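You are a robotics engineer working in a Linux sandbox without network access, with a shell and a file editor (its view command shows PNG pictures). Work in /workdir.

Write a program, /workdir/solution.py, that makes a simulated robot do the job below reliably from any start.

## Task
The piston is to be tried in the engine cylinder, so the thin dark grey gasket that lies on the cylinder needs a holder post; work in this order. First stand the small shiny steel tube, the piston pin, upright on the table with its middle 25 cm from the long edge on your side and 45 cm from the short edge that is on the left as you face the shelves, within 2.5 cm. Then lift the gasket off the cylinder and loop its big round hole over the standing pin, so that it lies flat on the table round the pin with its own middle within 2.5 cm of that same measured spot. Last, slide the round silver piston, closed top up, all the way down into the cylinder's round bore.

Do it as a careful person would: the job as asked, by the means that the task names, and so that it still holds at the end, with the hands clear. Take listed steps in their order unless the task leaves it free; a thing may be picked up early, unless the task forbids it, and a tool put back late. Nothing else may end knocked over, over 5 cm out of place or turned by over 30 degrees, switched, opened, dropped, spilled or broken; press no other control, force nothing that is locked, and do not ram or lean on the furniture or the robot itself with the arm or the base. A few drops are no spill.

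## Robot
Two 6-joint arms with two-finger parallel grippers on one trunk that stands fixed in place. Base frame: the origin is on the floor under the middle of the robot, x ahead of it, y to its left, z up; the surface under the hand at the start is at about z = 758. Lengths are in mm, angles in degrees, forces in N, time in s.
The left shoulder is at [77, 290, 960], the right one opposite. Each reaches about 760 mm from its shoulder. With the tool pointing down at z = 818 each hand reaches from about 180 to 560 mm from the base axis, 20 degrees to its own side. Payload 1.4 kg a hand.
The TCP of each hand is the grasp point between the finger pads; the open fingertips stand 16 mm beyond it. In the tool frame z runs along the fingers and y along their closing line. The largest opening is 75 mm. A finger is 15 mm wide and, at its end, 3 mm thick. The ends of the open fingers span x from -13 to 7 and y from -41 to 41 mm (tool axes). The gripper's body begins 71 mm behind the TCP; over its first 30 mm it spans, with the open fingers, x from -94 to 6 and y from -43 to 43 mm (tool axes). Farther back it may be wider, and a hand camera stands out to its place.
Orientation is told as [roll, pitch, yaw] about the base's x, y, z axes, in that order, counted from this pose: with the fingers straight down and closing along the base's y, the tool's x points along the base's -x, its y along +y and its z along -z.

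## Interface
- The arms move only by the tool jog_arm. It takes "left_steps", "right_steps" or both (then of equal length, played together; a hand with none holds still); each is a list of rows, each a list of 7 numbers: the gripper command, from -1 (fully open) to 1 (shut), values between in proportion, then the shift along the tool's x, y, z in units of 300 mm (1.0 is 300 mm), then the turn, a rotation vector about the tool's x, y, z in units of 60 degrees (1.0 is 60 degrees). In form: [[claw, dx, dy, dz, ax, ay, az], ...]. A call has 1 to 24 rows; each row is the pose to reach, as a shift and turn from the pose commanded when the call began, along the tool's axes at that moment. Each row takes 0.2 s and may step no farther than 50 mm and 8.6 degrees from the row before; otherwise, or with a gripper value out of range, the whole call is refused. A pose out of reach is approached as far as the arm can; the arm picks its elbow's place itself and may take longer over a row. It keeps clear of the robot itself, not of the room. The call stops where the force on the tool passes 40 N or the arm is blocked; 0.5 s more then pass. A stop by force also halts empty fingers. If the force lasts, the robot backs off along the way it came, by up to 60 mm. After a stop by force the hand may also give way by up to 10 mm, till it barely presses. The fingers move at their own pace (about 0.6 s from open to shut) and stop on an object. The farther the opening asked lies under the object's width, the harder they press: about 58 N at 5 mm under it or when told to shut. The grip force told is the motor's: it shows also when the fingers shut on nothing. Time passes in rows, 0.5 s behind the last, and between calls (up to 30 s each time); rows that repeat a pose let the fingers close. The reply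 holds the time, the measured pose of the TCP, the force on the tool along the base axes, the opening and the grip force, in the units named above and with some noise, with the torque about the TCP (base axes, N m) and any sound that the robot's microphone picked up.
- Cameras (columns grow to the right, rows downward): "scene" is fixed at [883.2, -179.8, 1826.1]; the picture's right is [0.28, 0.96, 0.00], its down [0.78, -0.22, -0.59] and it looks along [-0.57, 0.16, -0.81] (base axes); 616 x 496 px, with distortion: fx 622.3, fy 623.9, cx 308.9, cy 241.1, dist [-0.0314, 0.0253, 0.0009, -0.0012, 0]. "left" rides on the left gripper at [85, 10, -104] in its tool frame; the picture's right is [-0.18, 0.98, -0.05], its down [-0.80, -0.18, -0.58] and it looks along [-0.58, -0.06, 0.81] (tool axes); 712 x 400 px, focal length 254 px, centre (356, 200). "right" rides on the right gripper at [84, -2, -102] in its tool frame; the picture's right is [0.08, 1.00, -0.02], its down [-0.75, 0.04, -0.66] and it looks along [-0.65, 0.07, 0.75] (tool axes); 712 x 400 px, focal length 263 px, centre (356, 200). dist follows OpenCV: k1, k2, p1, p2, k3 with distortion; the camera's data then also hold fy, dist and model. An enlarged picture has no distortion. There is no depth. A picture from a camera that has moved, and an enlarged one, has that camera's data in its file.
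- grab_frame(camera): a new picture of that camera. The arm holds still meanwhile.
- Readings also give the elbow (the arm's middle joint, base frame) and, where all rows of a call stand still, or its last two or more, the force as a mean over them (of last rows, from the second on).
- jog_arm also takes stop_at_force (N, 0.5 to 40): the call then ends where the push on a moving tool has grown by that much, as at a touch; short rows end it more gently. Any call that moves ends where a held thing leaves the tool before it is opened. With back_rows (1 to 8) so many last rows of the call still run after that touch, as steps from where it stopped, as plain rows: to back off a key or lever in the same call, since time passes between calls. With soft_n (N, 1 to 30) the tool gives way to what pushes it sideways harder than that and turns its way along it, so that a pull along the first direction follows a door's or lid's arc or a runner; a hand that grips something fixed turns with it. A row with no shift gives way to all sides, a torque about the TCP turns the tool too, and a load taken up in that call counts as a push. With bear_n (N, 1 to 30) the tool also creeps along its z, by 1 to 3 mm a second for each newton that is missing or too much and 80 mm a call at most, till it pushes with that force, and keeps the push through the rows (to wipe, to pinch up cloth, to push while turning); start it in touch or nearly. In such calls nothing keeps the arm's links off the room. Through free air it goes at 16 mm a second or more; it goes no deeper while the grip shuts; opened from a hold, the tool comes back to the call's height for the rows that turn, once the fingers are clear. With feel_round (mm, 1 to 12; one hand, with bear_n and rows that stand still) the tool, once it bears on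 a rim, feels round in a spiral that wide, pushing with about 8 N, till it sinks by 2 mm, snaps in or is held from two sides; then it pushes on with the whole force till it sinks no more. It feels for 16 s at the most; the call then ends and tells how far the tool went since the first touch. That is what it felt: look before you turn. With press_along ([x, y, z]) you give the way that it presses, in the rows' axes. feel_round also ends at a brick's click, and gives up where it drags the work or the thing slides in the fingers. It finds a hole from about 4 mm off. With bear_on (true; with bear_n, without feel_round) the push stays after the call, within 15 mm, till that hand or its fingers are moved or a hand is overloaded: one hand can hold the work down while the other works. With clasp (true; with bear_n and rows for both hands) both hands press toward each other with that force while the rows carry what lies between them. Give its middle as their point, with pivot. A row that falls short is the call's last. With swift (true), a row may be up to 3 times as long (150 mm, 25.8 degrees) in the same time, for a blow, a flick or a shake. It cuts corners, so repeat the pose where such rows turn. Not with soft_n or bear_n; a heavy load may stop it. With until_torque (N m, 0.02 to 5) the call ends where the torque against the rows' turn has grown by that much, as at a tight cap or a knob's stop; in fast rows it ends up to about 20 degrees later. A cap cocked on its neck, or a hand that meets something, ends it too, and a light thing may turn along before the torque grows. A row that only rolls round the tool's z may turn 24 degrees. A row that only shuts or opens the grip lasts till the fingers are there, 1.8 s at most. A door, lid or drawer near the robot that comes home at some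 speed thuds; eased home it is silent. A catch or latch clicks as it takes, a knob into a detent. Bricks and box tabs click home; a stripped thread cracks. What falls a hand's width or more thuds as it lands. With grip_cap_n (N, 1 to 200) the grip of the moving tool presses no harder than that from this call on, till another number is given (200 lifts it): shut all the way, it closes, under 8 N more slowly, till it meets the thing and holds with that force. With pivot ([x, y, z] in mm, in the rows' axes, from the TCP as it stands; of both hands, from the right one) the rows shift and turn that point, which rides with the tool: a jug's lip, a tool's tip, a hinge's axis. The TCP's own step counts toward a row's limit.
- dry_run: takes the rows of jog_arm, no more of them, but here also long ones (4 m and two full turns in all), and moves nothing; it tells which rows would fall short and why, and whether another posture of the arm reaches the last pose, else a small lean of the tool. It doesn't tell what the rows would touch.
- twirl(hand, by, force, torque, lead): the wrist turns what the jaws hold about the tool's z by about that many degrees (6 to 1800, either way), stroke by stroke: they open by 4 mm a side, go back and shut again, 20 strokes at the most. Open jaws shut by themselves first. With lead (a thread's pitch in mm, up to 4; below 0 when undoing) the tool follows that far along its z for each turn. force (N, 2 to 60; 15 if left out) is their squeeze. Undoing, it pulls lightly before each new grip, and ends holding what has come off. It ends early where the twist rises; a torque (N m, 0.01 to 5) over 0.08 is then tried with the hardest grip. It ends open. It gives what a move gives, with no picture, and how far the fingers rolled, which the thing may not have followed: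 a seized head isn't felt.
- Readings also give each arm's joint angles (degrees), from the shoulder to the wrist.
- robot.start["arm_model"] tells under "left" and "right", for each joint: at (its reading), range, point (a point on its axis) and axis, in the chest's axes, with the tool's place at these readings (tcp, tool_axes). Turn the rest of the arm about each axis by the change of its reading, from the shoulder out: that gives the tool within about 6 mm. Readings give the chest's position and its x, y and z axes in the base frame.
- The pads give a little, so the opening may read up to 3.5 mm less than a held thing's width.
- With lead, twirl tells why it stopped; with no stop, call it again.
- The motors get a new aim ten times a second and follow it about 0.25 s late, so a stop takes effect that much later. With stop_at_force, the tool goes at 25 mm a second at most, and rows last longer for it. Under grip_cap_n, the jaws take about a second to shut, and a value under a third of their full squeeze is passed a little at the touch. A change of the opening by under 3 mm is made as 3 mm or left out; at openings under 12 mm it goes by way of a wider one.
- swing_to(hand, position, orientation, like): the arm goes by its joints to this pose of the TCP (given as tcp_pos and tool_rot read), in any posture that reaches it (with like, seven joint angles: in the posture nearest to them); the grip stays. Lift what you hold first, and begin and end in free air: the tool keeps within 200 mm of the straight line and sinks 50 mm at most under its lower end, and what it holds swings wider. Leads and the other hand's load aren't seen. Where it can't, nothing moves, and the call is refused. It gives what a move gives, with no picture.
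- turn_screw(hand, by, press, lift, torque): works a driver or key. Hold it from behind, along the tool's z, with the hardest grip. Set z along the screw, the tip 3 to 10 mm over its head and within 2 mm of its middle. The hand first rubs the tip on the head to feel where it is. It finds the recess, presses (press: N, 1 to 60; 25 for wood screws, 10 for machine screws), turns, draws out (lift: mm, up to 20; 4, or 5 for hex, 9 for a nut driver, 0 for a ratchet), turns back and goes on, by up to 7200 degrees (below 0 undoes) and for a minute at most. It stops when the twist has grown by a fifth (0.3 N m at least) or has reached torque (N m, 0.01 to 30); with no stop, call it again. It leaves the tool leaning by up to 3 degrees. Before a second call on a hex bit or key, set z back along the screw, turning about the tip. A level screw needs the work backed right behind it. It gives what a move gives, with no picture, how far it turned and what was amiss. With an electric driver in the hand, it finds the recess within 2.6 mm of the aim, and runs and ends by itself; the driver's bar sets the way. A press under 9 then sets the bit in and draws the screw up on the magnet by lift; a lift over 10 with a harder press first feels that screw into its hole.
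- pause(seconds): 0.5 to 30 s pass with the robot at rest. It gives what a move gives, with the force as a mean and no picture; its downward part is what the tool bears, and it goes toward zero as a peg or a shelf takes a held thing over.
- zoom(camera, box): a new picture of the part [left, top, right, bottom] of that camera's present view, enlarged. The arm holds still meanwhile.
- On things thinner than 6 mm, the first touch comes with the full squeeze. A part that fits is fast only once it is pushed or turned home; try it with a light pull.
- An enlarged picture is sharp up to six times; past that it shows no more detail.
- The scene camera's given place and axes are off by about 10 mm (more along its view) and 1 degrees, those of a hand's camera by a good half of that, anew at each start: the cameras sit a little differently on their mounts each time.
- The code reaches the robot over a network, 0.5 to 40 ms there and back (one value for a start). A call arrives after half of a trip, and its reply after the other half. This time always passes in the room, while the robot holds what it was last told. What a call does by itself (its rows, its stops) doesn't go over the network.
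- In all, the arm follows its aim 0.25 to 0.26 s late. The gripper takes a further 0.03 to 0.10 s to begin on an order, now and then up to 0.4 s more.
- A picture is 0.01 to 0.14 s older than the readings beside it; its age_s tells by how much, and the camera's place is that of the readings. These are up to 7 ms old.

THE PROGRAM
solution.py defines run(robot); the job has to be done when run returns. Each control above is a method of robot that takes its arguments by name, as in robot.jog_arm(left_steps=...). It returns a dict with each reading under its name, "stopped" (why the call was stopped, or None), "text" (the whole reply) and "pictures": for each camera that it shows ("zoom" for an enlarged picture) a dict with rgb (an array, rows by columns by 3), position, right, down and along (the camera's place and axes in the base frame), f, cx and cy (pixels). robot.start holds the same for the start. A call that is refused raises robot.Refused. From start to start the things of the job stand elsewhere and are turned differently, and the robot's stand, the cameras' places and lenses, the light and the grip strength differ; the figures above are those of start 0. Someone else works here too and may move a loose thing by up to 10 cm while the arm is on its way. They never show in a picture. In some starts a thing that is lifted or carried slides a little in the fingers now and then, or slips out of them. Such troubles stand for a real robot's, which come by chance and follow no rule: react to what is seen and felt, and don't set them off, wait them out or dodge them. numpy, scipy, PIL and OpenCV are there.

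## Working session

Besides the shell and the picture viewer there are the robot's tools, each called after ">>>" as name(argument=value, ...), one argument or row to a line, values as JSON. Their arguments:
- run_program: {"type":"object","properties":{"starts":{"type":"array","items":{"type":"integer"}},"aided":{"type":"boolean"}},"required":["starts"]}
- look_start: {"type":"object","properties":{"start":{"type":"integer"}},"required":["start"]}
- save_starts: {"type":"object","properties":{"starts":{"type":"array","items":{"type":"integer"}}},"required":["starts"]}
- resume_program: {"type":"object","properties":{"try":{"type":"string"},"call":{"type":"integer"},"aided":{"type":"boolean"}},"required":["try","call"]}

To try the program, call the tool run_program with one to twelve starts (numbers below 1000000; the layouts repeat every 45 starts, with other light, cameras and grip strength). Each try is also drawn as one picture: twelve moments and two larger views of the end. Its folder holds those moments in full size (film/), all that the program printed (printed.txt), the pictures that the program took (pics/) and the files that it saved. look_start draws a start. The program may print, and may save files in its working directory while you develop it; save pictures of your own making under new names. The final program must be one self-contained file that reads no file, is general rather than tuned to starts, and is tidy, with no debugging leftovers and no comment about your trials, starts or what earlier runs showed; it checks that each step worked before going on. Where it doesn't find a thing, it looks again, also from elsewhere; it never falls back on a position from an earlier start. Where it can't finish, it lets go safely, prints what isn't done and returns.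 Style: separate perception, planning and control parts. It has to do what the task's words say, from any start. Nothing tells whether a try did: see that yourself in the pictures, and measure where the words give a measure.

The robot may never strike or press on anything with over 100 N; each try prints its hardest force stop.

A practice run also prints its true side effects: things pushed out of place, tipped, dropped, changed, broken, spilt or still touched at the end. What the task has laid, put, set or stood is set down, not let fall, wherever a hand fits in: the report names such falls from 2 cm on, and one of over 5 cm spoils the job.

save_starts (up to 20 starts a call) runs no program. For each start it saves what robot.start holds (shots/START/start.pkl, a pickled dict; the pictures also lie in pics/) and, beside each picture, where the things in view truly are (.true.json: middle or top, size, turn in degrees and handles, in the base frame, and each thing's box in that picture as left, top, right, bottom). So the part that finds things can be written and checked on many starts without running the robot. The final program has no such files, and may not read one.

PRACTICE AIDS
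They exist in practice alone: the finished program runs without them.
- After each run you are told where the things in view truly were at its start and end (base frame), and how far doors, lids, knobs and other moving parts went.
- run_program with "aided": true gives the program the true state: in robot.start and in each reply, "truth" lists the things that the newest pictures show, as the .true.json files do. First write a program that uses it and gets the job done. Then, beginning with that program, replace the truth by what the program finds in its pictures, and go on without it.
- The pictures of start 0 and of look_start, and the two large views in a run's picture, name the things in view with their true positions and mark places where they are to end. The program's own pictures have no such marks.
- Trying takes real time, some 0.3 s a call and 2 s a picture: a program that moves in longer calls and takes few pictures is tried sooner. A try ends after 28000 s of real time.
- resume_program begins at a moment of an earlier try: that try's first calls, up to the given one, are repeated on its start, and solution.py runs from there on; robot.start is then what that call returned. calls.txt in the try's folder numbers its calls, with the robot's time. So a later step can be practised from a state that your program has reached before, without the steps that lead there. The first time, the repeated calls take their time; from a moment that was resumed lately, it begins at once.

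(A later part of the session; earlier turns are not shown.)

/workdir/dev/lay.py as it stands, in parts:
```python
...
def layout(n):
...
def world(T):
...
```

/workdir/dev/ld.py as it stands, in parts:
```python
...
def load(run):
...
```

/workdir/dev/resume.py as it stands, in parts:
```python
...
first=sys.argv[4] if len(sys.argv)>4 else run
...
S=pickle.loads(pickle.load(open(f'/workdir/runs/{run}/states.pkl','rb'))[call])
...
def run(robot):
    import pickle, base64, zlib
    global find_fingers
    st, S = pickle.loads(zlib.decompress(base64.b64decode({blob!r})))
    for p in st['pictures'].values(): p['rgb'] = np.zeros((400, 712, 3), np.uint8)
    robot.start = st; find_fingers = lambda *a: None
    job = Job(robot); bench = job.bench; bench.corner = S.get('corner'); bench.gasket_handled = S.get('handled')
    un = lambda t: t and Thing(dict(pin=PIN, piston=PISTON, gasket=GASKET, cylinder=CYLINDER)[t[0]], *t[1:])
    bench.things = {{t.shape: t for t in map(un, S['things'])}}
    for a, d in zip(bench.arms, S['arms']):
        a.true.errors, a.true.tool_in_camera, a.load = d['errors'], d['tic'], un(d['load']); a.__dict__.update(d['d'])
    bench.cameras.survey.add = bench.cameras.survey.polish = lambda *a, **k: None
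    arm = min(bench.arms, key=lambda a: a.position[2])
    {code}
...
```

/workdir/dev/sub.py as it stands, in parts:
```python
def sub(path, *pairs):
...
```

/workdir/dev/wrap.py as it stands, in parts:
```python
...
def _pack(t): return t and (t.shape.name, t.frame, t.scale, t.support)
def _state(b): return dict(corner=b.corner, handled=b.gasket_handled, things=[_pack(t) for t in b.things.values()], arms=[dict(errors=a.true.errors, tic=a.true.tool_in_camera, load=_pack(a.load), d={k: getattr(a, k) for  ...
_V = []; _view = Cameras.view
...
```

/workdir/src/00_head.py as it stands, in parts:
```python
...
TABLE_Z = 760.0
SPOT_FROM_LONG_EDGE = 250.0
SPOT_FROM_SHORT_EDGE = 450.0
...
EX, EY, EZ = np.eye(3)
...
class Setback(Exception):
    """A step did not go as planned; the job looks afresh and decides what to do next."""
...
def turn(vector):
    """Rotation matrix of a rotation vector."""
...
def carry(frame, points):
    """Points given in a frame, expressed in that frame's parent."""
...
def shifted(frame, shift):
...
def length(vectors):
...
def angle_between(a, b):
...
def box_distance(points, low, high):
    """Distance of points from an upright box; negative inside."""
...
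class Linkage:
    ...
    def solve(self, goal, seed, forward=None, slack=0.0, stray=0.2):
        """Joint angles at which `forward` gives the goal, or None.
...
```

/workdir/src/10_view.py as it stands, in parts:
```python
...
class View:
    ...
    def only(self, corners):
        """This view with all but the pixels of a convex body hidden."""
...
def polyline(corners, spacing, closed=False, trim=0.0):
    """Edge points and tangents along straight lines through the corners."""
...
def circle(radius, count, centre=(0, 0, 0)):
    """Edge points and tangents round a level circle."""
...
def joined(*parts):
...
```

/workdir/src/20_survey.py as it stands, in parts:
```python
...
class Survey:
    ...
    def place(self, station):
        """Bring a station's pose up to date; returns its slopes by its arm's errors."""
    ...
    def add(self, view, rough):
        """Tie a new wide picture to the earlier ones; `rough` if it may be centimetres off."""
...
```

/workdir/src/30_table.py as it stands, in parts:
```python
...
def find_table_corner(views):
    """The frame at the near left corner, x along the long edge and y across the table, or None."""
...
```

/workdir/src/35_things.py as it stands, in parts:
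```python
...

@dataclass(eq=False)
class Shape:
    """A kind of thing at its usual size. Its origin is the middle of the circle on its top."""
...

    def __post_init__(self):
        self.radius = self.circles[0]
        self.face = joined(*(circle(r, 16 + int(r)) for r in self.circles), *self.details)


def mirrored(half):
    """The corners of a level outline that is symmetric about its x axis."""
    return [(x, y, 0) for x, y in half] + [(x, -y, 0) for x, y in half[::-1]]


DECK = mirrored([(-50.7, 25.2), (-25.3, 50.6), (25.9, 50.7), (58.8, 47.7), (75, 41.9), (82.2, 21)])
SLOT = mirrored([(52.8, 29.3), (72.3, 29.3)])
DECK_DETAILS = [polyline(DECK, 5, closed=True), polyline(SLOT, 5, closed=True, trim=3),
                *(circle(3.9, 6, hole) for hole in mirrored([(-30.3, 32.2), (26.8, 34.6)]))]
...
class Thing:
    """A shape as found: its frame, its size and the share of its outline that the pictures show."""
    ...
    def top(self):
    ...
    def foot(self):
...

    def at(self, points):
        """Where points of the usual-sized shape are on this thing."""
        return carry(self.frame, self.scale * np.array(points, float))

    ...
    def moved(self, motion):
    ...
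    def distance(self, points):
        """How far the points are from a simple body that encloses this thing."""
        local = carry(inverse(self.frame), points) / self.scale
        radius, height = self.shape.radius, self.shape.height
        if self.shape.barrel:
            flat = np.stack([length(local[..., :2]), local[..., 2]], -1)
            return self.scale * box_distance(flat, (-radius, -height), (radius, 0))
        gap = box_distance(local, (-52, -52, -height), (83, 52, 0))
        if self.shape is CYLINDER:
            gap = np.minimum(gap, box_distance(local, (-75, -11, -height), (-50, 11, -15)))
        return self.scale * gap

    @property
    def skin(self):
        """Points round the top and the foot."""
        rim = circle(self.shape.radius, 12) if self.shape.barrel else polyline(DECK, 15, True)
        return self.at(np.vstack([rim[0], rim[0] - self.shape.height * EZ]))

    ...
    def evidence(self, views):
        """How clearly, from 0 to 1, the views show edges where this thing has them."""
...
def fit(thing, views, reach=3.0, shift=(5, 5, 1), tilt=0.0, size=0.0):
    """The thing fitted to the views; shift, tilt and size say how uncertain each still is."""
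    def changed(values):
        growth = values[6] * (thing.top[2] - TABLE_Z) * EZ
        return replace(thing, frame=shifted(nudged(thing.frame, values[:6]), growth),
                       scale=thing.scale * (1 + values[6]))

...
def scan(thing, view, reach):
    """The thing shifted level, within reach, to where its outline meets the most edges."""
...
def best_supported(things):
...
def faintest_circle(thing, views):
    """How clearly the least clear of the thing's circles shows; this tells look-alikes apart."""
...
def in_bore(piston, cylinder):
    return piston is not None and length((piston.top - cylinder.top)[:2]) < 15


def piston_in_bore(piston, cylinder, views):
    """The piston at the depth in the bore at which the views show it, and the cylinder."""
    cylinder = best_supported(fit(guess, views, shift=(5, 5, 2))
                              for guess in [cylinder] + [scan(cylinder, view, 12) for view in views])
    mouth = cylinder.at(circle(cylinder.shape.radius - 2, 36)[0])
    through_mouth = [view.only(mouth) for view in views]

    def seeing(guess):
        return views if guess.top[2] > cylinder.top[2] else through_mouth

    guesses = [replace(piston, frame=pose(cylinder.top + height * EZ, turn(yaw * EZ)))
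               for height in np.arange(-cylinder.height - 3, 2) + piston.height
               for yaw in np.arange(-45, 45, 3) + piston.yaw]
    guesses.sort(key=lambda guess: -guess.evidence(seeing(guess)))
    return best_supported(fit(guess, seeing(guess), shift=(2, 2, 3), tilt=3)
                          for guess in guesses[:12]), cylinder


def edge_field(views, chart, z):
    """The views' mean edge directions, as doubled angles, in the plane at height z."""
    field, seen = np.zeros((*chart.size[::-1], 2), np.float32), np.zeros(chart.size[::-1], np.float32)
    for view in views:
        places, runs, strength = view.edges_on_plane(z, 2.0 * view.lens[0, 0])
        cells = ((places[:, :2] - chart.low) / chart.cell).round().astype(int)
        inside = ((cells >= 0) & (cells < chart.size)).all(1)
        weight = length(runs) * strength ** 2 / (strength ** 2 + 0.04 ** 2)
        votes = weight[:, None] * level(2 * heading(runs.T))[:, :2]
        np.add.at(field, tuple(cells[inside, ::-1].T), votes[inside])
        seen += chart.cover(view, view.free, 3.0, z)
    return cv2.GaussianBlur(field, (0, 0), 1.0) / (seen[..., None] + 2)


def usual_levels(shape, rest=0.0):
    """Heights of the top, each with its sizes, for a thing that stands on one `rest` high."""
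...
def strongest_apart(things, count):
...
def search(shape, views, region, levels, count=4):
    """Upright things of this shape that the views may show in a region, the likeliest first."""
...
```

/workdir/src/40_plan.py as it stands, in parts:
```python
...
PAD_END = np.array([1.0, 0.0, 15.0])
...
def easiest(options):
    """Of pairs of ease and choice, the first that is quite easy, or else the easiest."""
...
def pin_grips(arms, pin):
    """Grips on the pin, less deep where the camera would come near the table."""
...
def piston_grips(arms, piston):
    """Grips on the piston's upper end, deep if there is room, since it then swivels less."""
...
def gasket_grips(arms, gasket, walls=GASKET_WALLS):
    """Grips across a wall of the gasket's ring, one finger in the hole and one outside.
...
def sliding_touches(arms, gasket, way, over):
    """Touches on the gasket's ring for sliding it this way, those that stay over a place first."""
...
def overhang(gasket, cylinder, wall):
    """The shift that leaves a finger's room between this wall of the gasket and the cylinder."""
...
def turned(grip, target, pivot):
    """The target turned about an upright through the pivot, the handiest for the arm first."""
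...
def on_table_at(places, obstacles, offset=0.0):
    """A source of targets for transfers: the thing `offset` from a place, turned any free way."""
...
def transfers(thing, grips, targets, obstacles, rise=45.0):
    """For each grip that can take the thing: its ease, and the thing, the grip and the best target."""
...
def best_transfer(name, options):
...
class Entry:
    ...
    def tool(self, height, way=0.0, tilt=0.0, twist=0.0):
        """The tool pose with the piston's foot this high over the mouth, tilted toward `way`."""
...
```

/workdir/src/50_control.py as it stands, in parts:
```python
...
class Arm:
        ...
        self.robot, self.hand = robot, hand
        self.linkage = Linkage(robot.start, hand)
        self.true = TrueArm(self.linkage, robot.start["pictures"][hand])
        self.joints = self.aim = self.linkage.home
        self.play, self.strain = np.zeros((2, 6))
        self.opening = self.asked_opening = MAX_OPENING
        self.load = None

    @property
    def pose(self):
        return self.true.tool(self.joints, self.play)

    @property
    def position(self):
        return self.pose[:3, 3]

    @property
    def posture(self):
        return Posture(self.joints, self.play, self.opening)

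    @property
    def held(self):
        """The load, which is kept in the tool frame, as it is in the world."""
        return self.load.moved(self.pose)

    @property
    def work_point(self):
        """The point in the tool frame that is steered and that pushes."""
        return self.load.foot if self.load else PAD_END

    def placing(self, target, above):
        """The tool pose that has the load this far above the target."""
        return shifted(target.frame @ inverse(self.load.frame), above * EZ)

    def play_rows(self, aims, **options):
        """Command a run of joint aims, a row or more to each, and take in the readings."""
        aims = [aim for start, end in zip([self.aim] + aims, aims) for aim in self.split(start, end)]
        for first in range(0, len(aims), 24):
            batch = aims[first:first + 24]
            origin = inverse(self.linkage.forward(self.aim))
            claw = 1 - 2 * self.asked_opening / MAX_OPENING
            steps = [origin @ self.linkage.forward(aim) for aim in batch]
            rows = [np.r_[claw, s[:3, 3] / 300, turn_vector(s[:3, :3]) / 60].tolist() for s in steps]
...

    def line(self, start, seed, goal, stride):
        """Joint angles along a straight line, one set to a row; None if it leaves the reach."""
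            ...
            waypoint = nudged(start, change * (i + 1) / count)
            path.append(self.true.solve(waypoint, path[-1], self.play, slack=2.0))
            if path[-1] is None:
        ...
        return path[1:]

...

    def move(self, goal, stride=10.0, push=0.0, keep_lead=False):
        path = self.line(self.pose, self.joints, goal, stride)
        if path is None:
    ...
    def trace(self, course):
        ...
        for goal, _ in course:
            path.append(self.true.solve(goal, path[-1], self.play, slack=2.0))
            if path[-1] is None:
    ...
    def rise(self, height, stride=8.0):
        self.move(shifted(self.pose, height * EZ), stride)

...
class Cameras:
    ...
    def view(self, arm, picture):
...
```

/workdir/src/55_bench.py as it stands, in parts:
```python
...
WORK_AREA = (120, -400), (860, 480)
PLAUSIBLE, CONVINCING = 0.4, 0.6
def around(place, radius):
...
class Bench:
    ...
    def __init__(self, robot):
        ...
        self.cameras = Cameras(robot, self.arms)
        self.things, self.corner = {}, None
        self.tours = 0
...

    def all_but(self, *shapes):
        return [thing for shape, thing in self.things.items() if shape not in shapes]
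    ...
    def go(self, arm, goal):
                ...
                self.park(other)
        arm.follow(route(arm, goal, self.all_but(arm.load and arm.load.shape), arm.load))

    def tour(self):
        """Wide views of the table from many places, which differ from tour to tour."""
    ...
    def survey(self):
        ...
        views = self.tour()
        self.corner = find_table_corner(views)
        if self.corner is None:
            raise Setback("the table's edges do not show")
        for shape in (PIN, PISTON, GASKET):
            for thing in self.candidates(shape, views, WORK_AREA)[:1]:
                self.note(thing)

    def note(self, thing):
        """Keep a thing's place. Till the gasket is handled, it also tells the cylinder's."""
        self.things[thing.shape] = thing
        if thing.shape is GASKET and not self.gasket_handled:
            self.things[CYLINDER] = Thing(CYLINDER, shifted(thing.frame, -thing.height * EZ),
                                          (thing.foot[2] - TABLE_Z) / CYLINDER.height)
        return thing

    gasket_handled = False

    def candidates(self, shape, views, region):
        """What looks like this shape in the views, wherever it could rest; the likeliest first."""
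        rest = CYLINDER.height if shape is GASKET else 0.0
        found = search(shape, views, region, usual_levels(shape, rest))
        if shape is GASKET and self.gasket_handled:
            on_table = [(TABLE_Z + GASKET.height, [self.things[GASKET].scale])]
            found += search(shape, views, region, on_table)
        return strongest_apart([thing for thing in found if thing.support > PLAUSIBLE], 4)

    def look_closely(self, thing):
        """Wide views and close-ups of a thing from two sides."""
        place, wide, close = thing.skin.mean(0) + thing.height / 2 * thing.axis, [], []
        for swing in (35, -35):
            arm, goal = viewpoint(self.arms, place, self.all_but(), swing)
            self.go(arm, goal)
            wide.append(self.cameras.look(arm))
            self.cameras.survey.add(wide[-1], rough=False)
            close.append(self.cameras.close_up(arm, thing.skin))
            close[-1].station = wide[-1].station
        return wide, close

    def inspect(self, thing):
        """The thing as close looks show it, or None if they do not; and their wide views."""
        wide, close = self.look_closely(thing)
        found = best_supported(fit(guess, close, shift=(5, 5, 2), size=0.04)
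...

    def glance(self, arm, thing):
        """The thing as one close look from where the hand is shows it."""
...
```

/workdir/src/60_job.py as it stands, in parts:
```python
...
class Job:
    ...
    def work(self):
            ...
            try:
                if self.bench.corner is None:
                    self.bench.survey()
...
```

View /workdir/v/a.png

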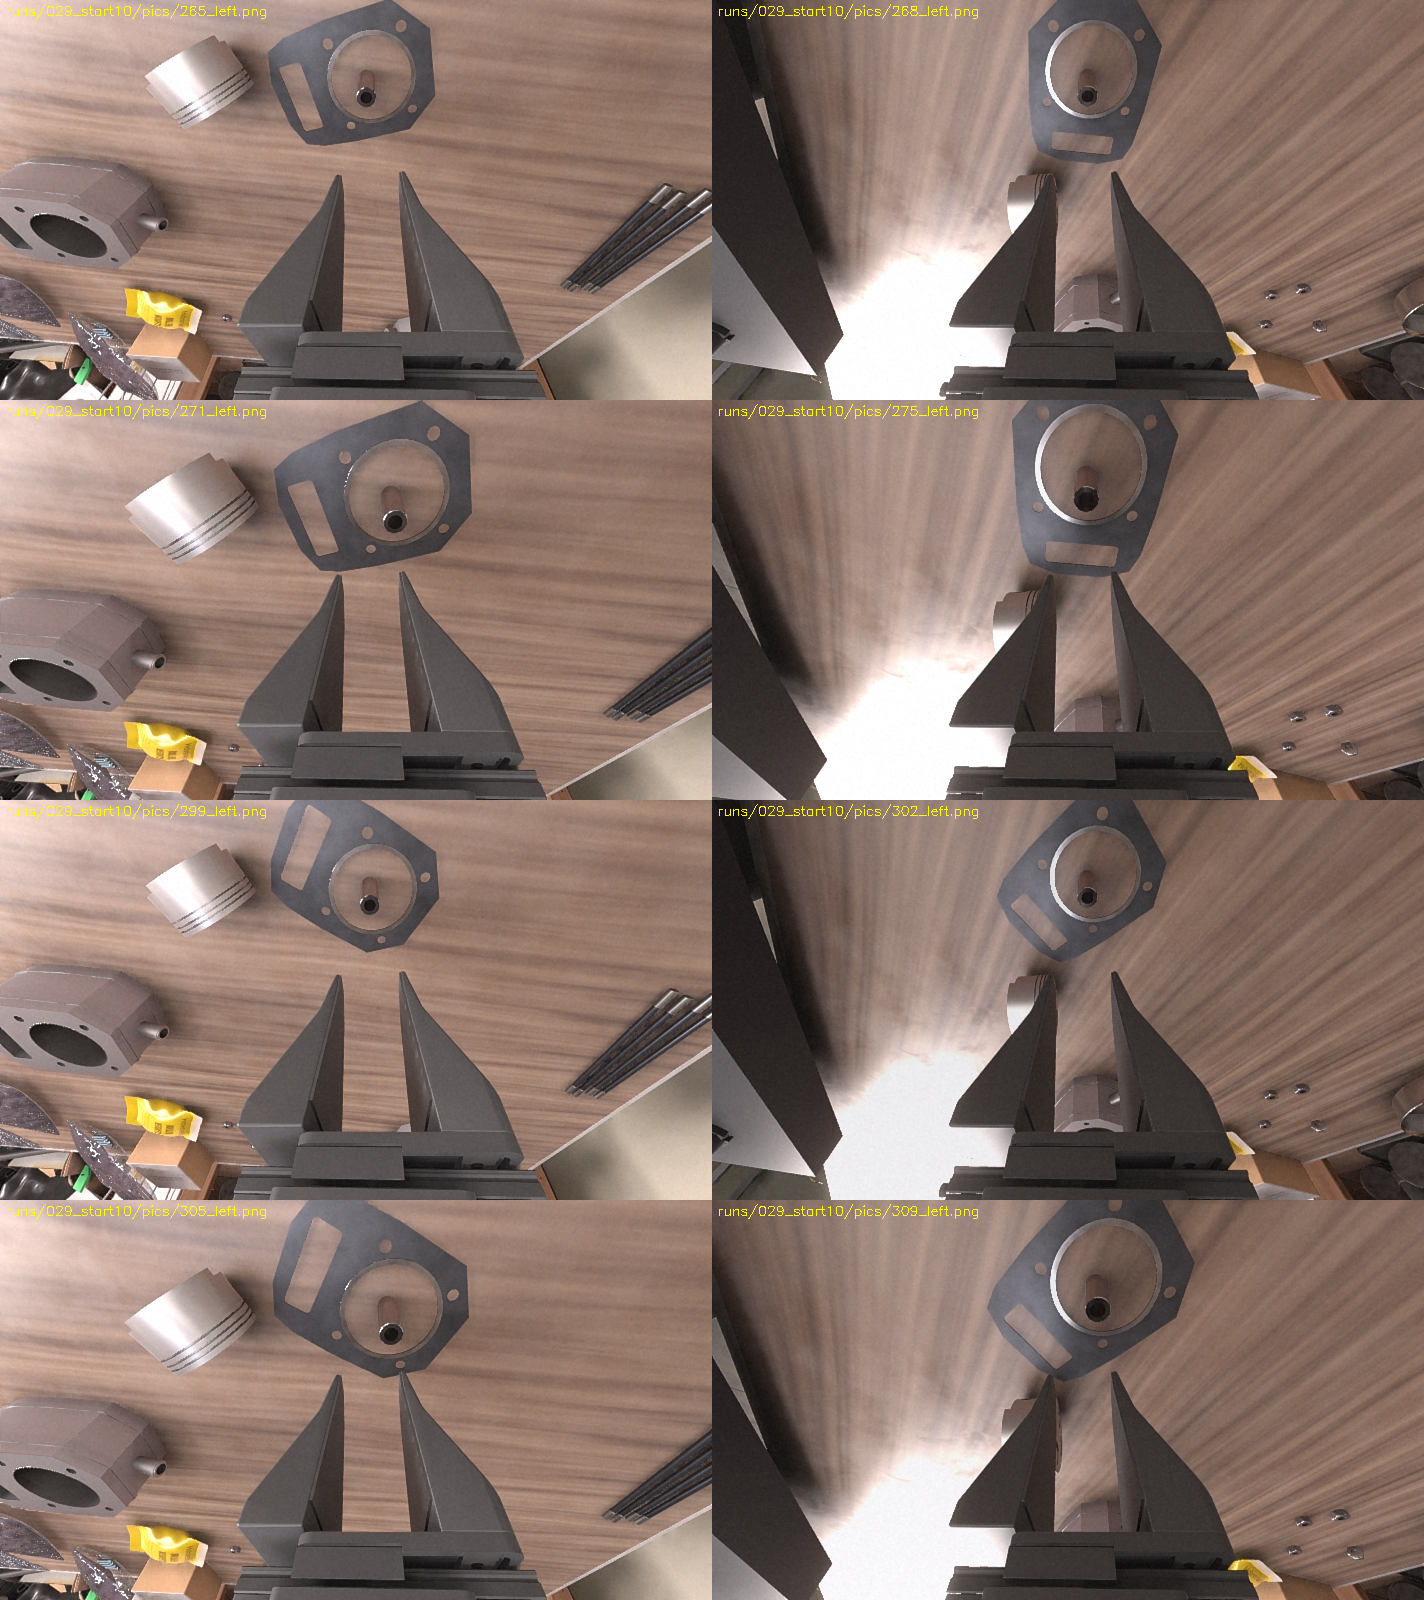

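```bash
cd /workdir && cat > dev/t.py <<'EOF'
exec(open('/workdir/dev/sub.py').read())
sub('35_things.py',
(('    def __post_init__(self):','def mirrored'),'''    def __post_init__(self):
        self.face = joined(*(circle(r, 16 + int(r)) for r in self.circles), *self.details)

    @property
    def radius(self):
        return self.circles[0]


'''),
(('DECK_DETAILS = ','@dataclass\nclass Thing'),'''DECK_RIM = polyline(DECK, 15, closed=True)
GASKET_DETAILS = [polyline(DECK, 5, closed=True), polyline(SLOT, 5, closed=True, trim=3),
                  *(circle(3.9, 6, hole) for hole in mirrored([(-30.3, 32.2), (26.8, 34.6)]))]
DECK_DETAILS = [(0.976 * points, tangents) for points, tangents in GASKET_DETAILS]
GASKET_MIDDLE = (15.75, 0, 0)
GASKET_WALLS = {180: 17.6, 135: 20.6, -135: 20.6, 90: 17.6, -90: 17.6}  # heading: width
POCKETS = [circle(9.85, 12, middle) for middle in mirrored([(-12.8, 12.8), (12.8, 12.8)])]
RING_GROOVES = (3.46, 4.74, 6.8, 8.06, 11.06, 12.32)
PIN_HOLE_DEPTH, PIN_HOLE_RADIUS = 22.0, 7.0
TONGUE_HALF_ANGLE, PAST_TONGUES = 54.0, 7.5

PIN = Shape("pin", 45.5, (6.9, 4.1), [], True, 1, 0.35)
PISTON = Shape("piston", 37.5, (32.0,), POCKETS, True, 90, 1.3, RING_GROOVES)
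CROWN = Shape("crown", 0.0, (), POCKETS, False, 90, 0.0)
GASKET = Shape("gasket", 1.2, (33.1, 36.9), GASKET_DETAILS, False, 360, 0.5)
CYLINDER = Shape("cylinder", 66.8, (32.5,), DECK_DETAILS, False, 360, 9.0)


'''),
('''    def at(self, points):
''','''    @property
    def bottom(self):
        return self.skin[:, 2].min()

    @property
    def level(self):
        return self.tilt < 5

    @property
    def upside_down(self):
        return self.tilt > 135

    @property
    def on_table(self):
        return self.level and abs(self.foot[2] - TABLE_Z) < 6

    @property
    def levelled(self):
        return replace(self, frame=pose(self.top, turn(self.yaw * EZ)))

    @property
    def flipped(self):
        """The same body, with its other end taken for the top."""
        return replace(self, frame=self.frame @ pose(-self.height * EZ, turn(180 * EX)))

    def at(self, points):
'''),
(('        radius, height = self.shape.radius, self.shape.height\n        if self.shape.barrel:\n            flat','        if self.shape is CYLINDER:'),'''        if self.shape.barrel:
            beyond = length(local[..., :2]) - self.shape.radius
        else:
            outward = np.cross(EZ, DECK_RIM[1])
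            beyond = (local @ outward.T - (DECK_RIM[0] * outward).sum(1)).max(-1) - 1.3
        height = self.shape.height
        gap = box_distance(np.stack([beyond, local[..., 2]], -1), (-np.inf, -height), (0, 0))
'''),
('else polyline(DECK, 15, True)','else DECK_RIM'),
('''        growth = values[6] * (thing.top[2] - TABLE_Z) * EZ
''','''        growth = values[6] * thing.height * EZ
'''),
('''    return piston is not None and length((piston.top - cylinder.top)[:2]) < 15
''','''    return piston.tilt < 10 and length((piston.top - cylinder.top)[:2]) < 15
'''),
(('def piston_in_bore','def edge_field'),'''def piston_in_bore(piston, cylinder, views):
    """The piston at the depth in the bore at which the views show the pockets of its crown."""
    mouth = cylinder.at(circle(cylinder.shape.radius - 2, 36)[0])
    through_mouth = [view.only(mouth) for view in views]

    def seeing(guess):
        return views if guess.top[2] > cylinder.top[2] else through_mouth

    guesses = [Thing(CROWN, pose(cylinder.top + height * EZ, turn(yaw * EZ)), piston.scale)
               for height in np.arange(-cylinder.height - 3, 2) + piston.height
               for yaw in np.arange(-45, 45, 3) + piston.yaw]
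    guesses.sort(key=lambda guess: -guess.evidence(seeing(guess)))
    crown = best_supported(fit(guess, seeing(guess), shift=(2, 2, 3), tilt=3)
                           for guess in guesses[:12])
    return replace(crown, shape=PISTON)


'''),
)
sub('50_control.py',
('''    @property
    def held(self):''','''    @property
    def holds(self):
        """Whether the load is still between the fingers."""
        return self.load is not None and self.opening > 5

    @property
    def held(self):'''),
('def line(self, start, seed, goal, stride):','def line(self, start, seed, goal, stride, stray):'),
('self.true.solve(waypoint, path[-1], self.play, slack=2.0)','self.true.solve(waypoint, path[-1], self.play, slack=2.0, stray=stray)'),
('''    def move(self, goal, stride=10.0, push=0.0, keep_lead=False):
        path = self.line(self.pose, self.joints, goal, stride)''','''    def move(self, goal, stride=10.0, push=0.0, keep_lead=False, stray=1.0):
        """Go straight to the goal. At the end of the reach, the tool may tip by `stray`."""
        path = self.line(self.pose, self.joints, goal, stride, stray)'''),
('self.true.solve(goal, path[-1], self.play, slack=2.0)','self.true.solve(goal, path[-1], self.play, slack=2.0, stray=3.0)'),
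('''        self.move(shifted(self.pose, height * EZ), stride)''','''        self.move(shifted(self.pose, height * EZ), stride, stray=20.0)'''),
)
sub('55_bench.py',
(('        self.things, self.corner = {}, None','    def all_but'),'''        self.things, self.sizes, self.corner = {}, {}, None
        self.handled, self.missing = set(), set()
        self.tours = 0

    @property
    def surveyed(self):
        return self.corner is not None and len(self.things) == 4

    @property
    def spot(self):
        return carry(self.corner, (SPOT_FROM_SHORT_EDGE, SPOT_FROM_LONG_EDGE, 0))

    @property
    def rests(self):
        """The heights of the table and of the cylinder's deck."""
        return TABLE_Z, TABLE_Z + self.things[CYLINDER].height

'''),
('self.all_but(arm.load and arm.load.shape), arm.load))','self.all_but(arm.load and arm.load.shape)))'),
(('        self.corner = find_table_corner(views)','    def look_closely'),'''        if self.corner is None:
            self.corner = find_table_corner(views)
        for shape in (PIN, PISTON, GASKET):
            for thing in self.candidates(shape, views, WORK_AREA)[:1]:
                self.note(thing)
        if not self.surveyed:
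            raise Setback("the table's edges and the parts do not all show")

    def note(self, thing):
        """Keep a thing's place. Till the gasket is handled, it also tells the cylinder's."""
        self.things[thing.shape] = thing
        if (thing.shape is GASKET and GASKET not in self.handled and not thing.on_table
                and PISTON in self.things):
            deck = shifted(thing.frame, -thing.height * EZ)
            self.things[CYLINDER] = Thing(CYLINDER, deck, self.things[PISTON].scale)
        return thing

    def seen(self, shape):
        """The thing, provided that the last search for it has found it."""
        if shape in self.missing:
            raise Setback(f"the {shape.name} is not to be found")
        return self.things[shape]

    def at_rest(self, thing):
        """The thing level on the table or on the deck, if it is nearly so."""
        for z in self.rests:
            if thing.tilt < 8 and abs(thing.foot[2] - z) < 8:
                return thing.levelled.moved(pose((z + thing.height - thing.top[2]) * EZ))
        return thing

    def candidates(self, shape, views, region):
        """What looks like this shape standing upright in the views; the likeliest first."""
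        if shape in self.sizes:
            size = self.sizes[shape]
            found = [thing for z in self.rests
                     for thing in search(shape, views, region, [(z + size * shape.height, [size])])]
        else:
            levels = usual_levels(shape, CYLINDER.height * (shape is GASKET))
            found = search(shape, views, region, levels)
        return strongest_apart([thing for thing in found if thing.support > PLAUSIBLE], 4)

'''),
(('    def inspect(self, thing):','    def glance'),'''    def measure(self, thing, views):
        """The thing fitted to close-ups; level unless it clearly fits better tilted."""
        thing = self.at_rest(thing)
        size = 0.04 * (thing.shape is PIN and PIN not in self.sizes)
        found = best_supported(fit(guess, views, shift=(5, 5, 2), size=size)
                               for guess in [thing] + [scan(thing, view, 12) for view in views])
        tilted = fit(found, views, 5.0, shift=(5, 5, 5), tilt=6)
        dbg('MEASURE', thing.shape.name, found.top, found.top - thing.top, found.yaw, found.scale, found.support, faintest_circle(found, views), 'tilted', tilted.tilt, tilted.support)  #DBG
        return tilted if tilted.support > found.support + 0.15 * thing.level else found

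    def inspect(self, thing):
        """The thing as close looks show it, or None if they do not; and their wide views."""
        wide, close = self.look_closely(thing)
        if thing.shape is PISTON and in_bore(thing, self.things[CYLINDER]):
            cylinder = self.measure(self.things[CYLINDER], close)
            found = piston_in_bore(thing, cylinder, close)
            dbg('BORE', found.foot - cylinder.foot, found.tilt, found.support)  #DBG
            if found.support > CONVINCING:
                self.note(cylinder)
                return found, wide
        found = self.measure(thing, close)
        sure = found.support > CONVINCING and faintest_circle(found, close) > 0.3
        return found if sure else None, wide

    def find(self, shape):
        """Look where the thing was last seen, then round about, then over the whole table."""
        def first_confirmed(views, region):
            inspected = (self.inspect(guess)[0] for guess in self.candidates(shape, views, region))
            return next(filter(None, inspected), None)

        self.missing.add(shape)
        found, views = self.inspect(self.things[shape])
        found = (found or first_confirmed(views, around(self.things[shape].top, 190))
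                 or first_confirmed(self.tour(), WORK_AREA))
        if found:
            self.missing.remove(shape)
            self.sizes[shape] = self.note(found).scale
        return found

    def free_places(self, thing):
        return [np.array([330.0, y, TABLE_Z]) for y in (0, -100, 100, -200)]

'''),
)
sub('60_job.py',('if self.bench.corner is None:','if not self.bench.surveyed:'))
import re
p='/workdir/dev/wrap.py'; s=open(p).read()
s=s.replace("handled=b.gasket_handled,","handled=[x.name for x in b.handled], sizes={k.name: v for k, v in b.sizes.items()},"); open(p,'w').write(s)
p='/workdir/dev/resume.py'; s=open(p).read()
s=s.replace("bench.gasket_handled = S.get('handled')","SH = dict(pin=PIN, piston=PISTON, gasket=GASKET, cylinder=CYLINDER)\n    bench.handled = {{SH[k] for k in S['handled']}}; bench.sizes = {{SH[k]: v for k, v in S['sizes'].items()}}; handler = job.handler"); open(p,'w').write(s)
EOF
python3 dev/t.py && ./build.sh dev && cat > dev/plan.py <<'EOF'
__name__='x'
exec(open('/workdir/dev/lay.py').read())
def dbg(*a):
    if a[0]=='PLAN': print('  ',*[round(float(x), 2) if isinstance(x, (float, np.floating)) else x for x in a[1:]],end=' |')
for n in map(int,sys.argv[1:]):
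    arms,T=layout(n)
    try: cyl,gas,pin,pis,spot=world(T)
    except KeyError: print(n,'no truth'); continue
    t0=time.time(); print(n,end='')
    try:
        others=[cyl,gas,pis]
        _,g,pin2=best_transfer('pin',transfers(pin,pin_grips(arms,pin),on_table_at([spot],others),others))
        others=[cyl,pin2,pis]; targets=on_table_at([spot],others,-11)
        def options(walls,way):
            slid=gas.moved(pose(way)); return transfers(slid,gasket_grips(arms,slid,walls),targets,others,70)
        def merit(walls,way):
            room,choice=easiest(options(walls,way)); return room and 300+50*room-angle_between(choice[1].tool[:3,2],-EZ)-length(way)
        wall=max((180,135,-135),key=lambda w:merit([w],overhang(gas,cyl,w))); way=overhang(gas,cyl,wall); print(wall,round(length(way)),end='')
        best_transfer('slide',transfers(gas,sliding_touches(arms,gas,way,cyl.at(GASKET_MIDDLE)),lambda *_:[gas.moved(pose(way))],others,25))
        _,g,gas2=best_transfer('gasket',options([wall],way))
        target=replace(pis,frame=pose(cyl.top+(pis.height-8)*EZ))
        _,g,_=best_transfer('piston',transfers(pis,piston_grips(arms,pis),lambda grip,_:turned(grip,target,cyl.top),[cyl,gas2,pin2],26))
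        print(' depth',round(-carry(g.tool,PAD_END)[2]),end='')
    except Setback as e: print(e,end='')
    print(' %.0fs'%(time.time()-t0))
EOF
time python3 dev/plan.py $(seq 0 29) | sed -E 's/([0-9]{2})\.[0-9]+/\1/g; s/ room//g; s/ +/ /g; s/-?0\.0 /0 /g'
```

```text
2182 solution.py
0 pin left 1.0 lean 10 swing 0 0 |180 38 slide right 1.0 lean 0 swing 0 -5.36 | gasket right 1.0 lean 0 swing -34 84 | piston right 1.0 lean 0 swing 0 0 | depth 21 1s
1 pin left 1.0 lean 10 swing 0 0 |-135 45 slide right 1.0 lean 0 swing 0 -6.23 | gasket left 1.0 lean 0 swing -84 1.15 | piston right 1.0 lean 0 swing 0 0 | depth 21 1s
2 pin left 1.0 lean 20 swing 0 0 |-135 43 slide right 1.0 lean 20 swing 0 -4.58 | gasket left 1.0 lean 0 swing -97 1.3 | piston left 1.0 lean 20 swing 0 0 | depth 20 1s
3 pin left 1.0 lean 20 swing 0 0 |180 38 slide right 1.0 lean 10 swing 0 -4.22 | gasket right 1.0 lean 35 swing -26 19 | piston right 1.0 lean 0 swing 0 60 | depth 21 2s
4 pin left 1.0 lean 60 swing 0 0 |-135 48 slide right 1.0 lean 25 swing 0 -4.87 | gasket right 1.0 lean 30 swing 17 19 | piston right 1.0 lean 25 swing 0 0 | depth 20 4s
5 pin left 1.0 lean 45 swing 0 0 |180 40 slide right 1.0 lean 35 swing 0 -3.55 | gasket left 0.97 lean 45 swing 32 -1.57 | piston right 1.0 lean 35 swing 0 0 | depth 19 6s
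6 pin left 1.0 lean 38 swing 0 0 |180 38 slide right 1.0 lean 20 swing 0 -3.69 | gasket left 1.0 lean 30 swing 36 -1.55 | piston right 1.0 lean 20 swing 0 0 | depth 20 3s
7 pin left 1.0 lean 20 swing 0 0 |180 37 slide right 1.0 lean 20 swing 0 -4.1 | gasket left 1.0 lean 0 swing -101 1.54 | piston right 1.0 lean 20 swing 0 0 | depth 20 1s
8 pin left 1.0 lean 40 swing 0 0 |-135 43 slide right 1.0 lean 40 swing 0 -3.76 | gasket right 1.0 lean 45 swing 21 -0.7 | piston right 1.0 lean 40 swing 0 0 | depth 19 10s
9 pin left 1.0 lean 10 swing 0 0 |-135 46 slide right 1.0 lean 10 swing 0 -5.89 | gasket left 1.0 lean 0 swing -94 1.13 | piston right 1.0 lean 0 swing 0 40 | depth 21 1s
10 pin left 1.0 lean 25 swing 0 0 |-135 41 slide right 1.0 lean 20 swing 0 -4.46 | gasket right 1.0 lean 10 swing 19 84 | piston right 1.0 lean 0 swing 0 105 | depth 21 2s
11 pin left 1.0 lean 40 swing 0 0 |-135 41 slide left 1.0 lean 38 swing 0 -0.84 | gasket left 1.0 lean 0 swing -101 1.18 | piston left 1.0 lean 30 swing 0 0 | depth 20 3s
12 pin left 1.0 lean 53 swing 0 0 |180 44 slide right 1.0 lean 20 swing 0 -4.52 | gasket right 1.0 lean 30 swing -23 -1.1 | piston right 1.0 lean 20 swing 0 0 | depth 20 3s
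13 pin left 1.0 lean 30 swing 0 0 |-135 44 slide right 1.0 lean 25 swing 0 -4.7 | gasket left 1.0 lean 0 swing -100 1.19 | piston right 1.0 lean 25 swing 0 0 | depth 20 2s
14 pin left 1.0 lean 30 swing 0 0 |180 38 slide right 1.0 lean 30 swing 0 -3.39 | gasket left 1.0 lean 35 swing 33 -1.84 | piston right 1.0 lean 30 swing 0 0 | depth 20 4s
15 pin left 1.0 lean 20 swing 0 0 |180 41 slide right 1.0 lean 0 swing 0 -5.25 | gasket right 1.0 lean 0 swing -29 105 | piston right 1.0 lean 0 swing 0 0 | depth 21 2s
16 pin left 1.0 lean 25 swing 0 0 |-135 47 slide right 1.0 lean 0 swing 0 -6.51 | gasket left 1.0 lean 0 swing -83 1.33 | piston right 1.0 lean 0 swing 0 0 | depth 21 1s
17 pin left 1.0 lean 30 swing 0 0 |180 41 slide right 1.0 lean 30 swing 0 -3.99 | gasket right 1.0 lean 38 swing -22 -1.06 | piston right 1.0 lean 30 swing 0 0 | depth 19 4s
18 pin left 1.0 lean 30 swing 0 0 |-135 45 slide right 1.0 lean 0 swing 0 -6.15 | gasket left 1.0 lean 0 swing -83 1.3 | piston right 1.0 lean 0 swing 0 0 | depth 21 1s
19 pin left 1.0 lean 20 swing 0 0 |-135 40 slide right 1.0 lean 25 swing 0 -3.97 | gasket left 1.0 lean 20 swing 77 -1.04 | piston right 1.0 lean 30 swing 0 0 | depth 20 3s
20 pin left 1.0 lean 25 swing 0 0 |-135 43 slide right 1.0 lean 20 swing 0 -4.8 | gasket left 1.0 lean 0 swing -90 1.18 | piston right 1.0 lean 20 swing 0 0 | depth 20 1s
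21 no truth
22 pin left 1.0 lean 50 swing 0 0 |180 39 slide right 1.0 lean 20 swing 0 -4.1 | gasket right 1.0 lean 25 swing -25 39 | piston right 1.0 lean 20 swing 0 0 | depth 20 4s
23 pin left 1.0 lean 50 swing 0 0 |-135 41 slide right 1.0 lean 30 swing 0 -4.22 | gasket left 1.0 lean 0 swing -95 1.18 | piston right 1.0 lean 25 swing 0 0 | depth 20 2s
24 pin left 1.0 lean 30 swing 0 0 |-135 44 slide right 1.0 lean 38 swing 0 -3.67 | gasket right 1.0 lean 38 swing 30 19 | piston right 1.0 lean 35 swing 0 0 | depth 19 5s
25 pin left 1.0 lean 10 swing 0 0 |180 45 slide right 1.0 lean 25 swing 0 -3.99 | gasket left 1.0 lean 20 swing 34 -1.73 | piston right 1.0 lean 25 swing 0 0 | depth 20 2s
26 pin left 1.0 lean 35 swing -20 0 |180 45 slide right 1.0 lean 35 swing 0 -3.88 | gasket left 1.0 lean 30 swing 33 -1.68 | piston right 1.0 lean 35 swing 0 0 | depth 19 4s
27 pin left 1.0 lean 0 swing 0 0 |180 39 slide right 1.0 lean 25 swing 0 -4.27 | gasket left 1.0 lean 0 swing -102 1.98 | piston right 1.0 lean 20 swing 0 0 | depth 20 1s
28 pin left 1.0 lean 0 swing 0 0 |180 38 slide right 1.0 lean 0 swing 0 -4.24 | gasket left 1.0 lean 0 swing 51 -1.96 | piston left 1.0 lean 10 swing 0 0 | depth 20 1s
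29 pin left 0.58 lean 60 swing 0 0 |-135 42 slide right 1.0 lean 30 swing 0 -3.98 | gasket right 1.0 lean 30 swing 24 19 | piston right 1.0 lean 30 swing 0 0 | depth 20 8s
real	1m25.953s
user	1m25.184s
sys	0m1.048s
```

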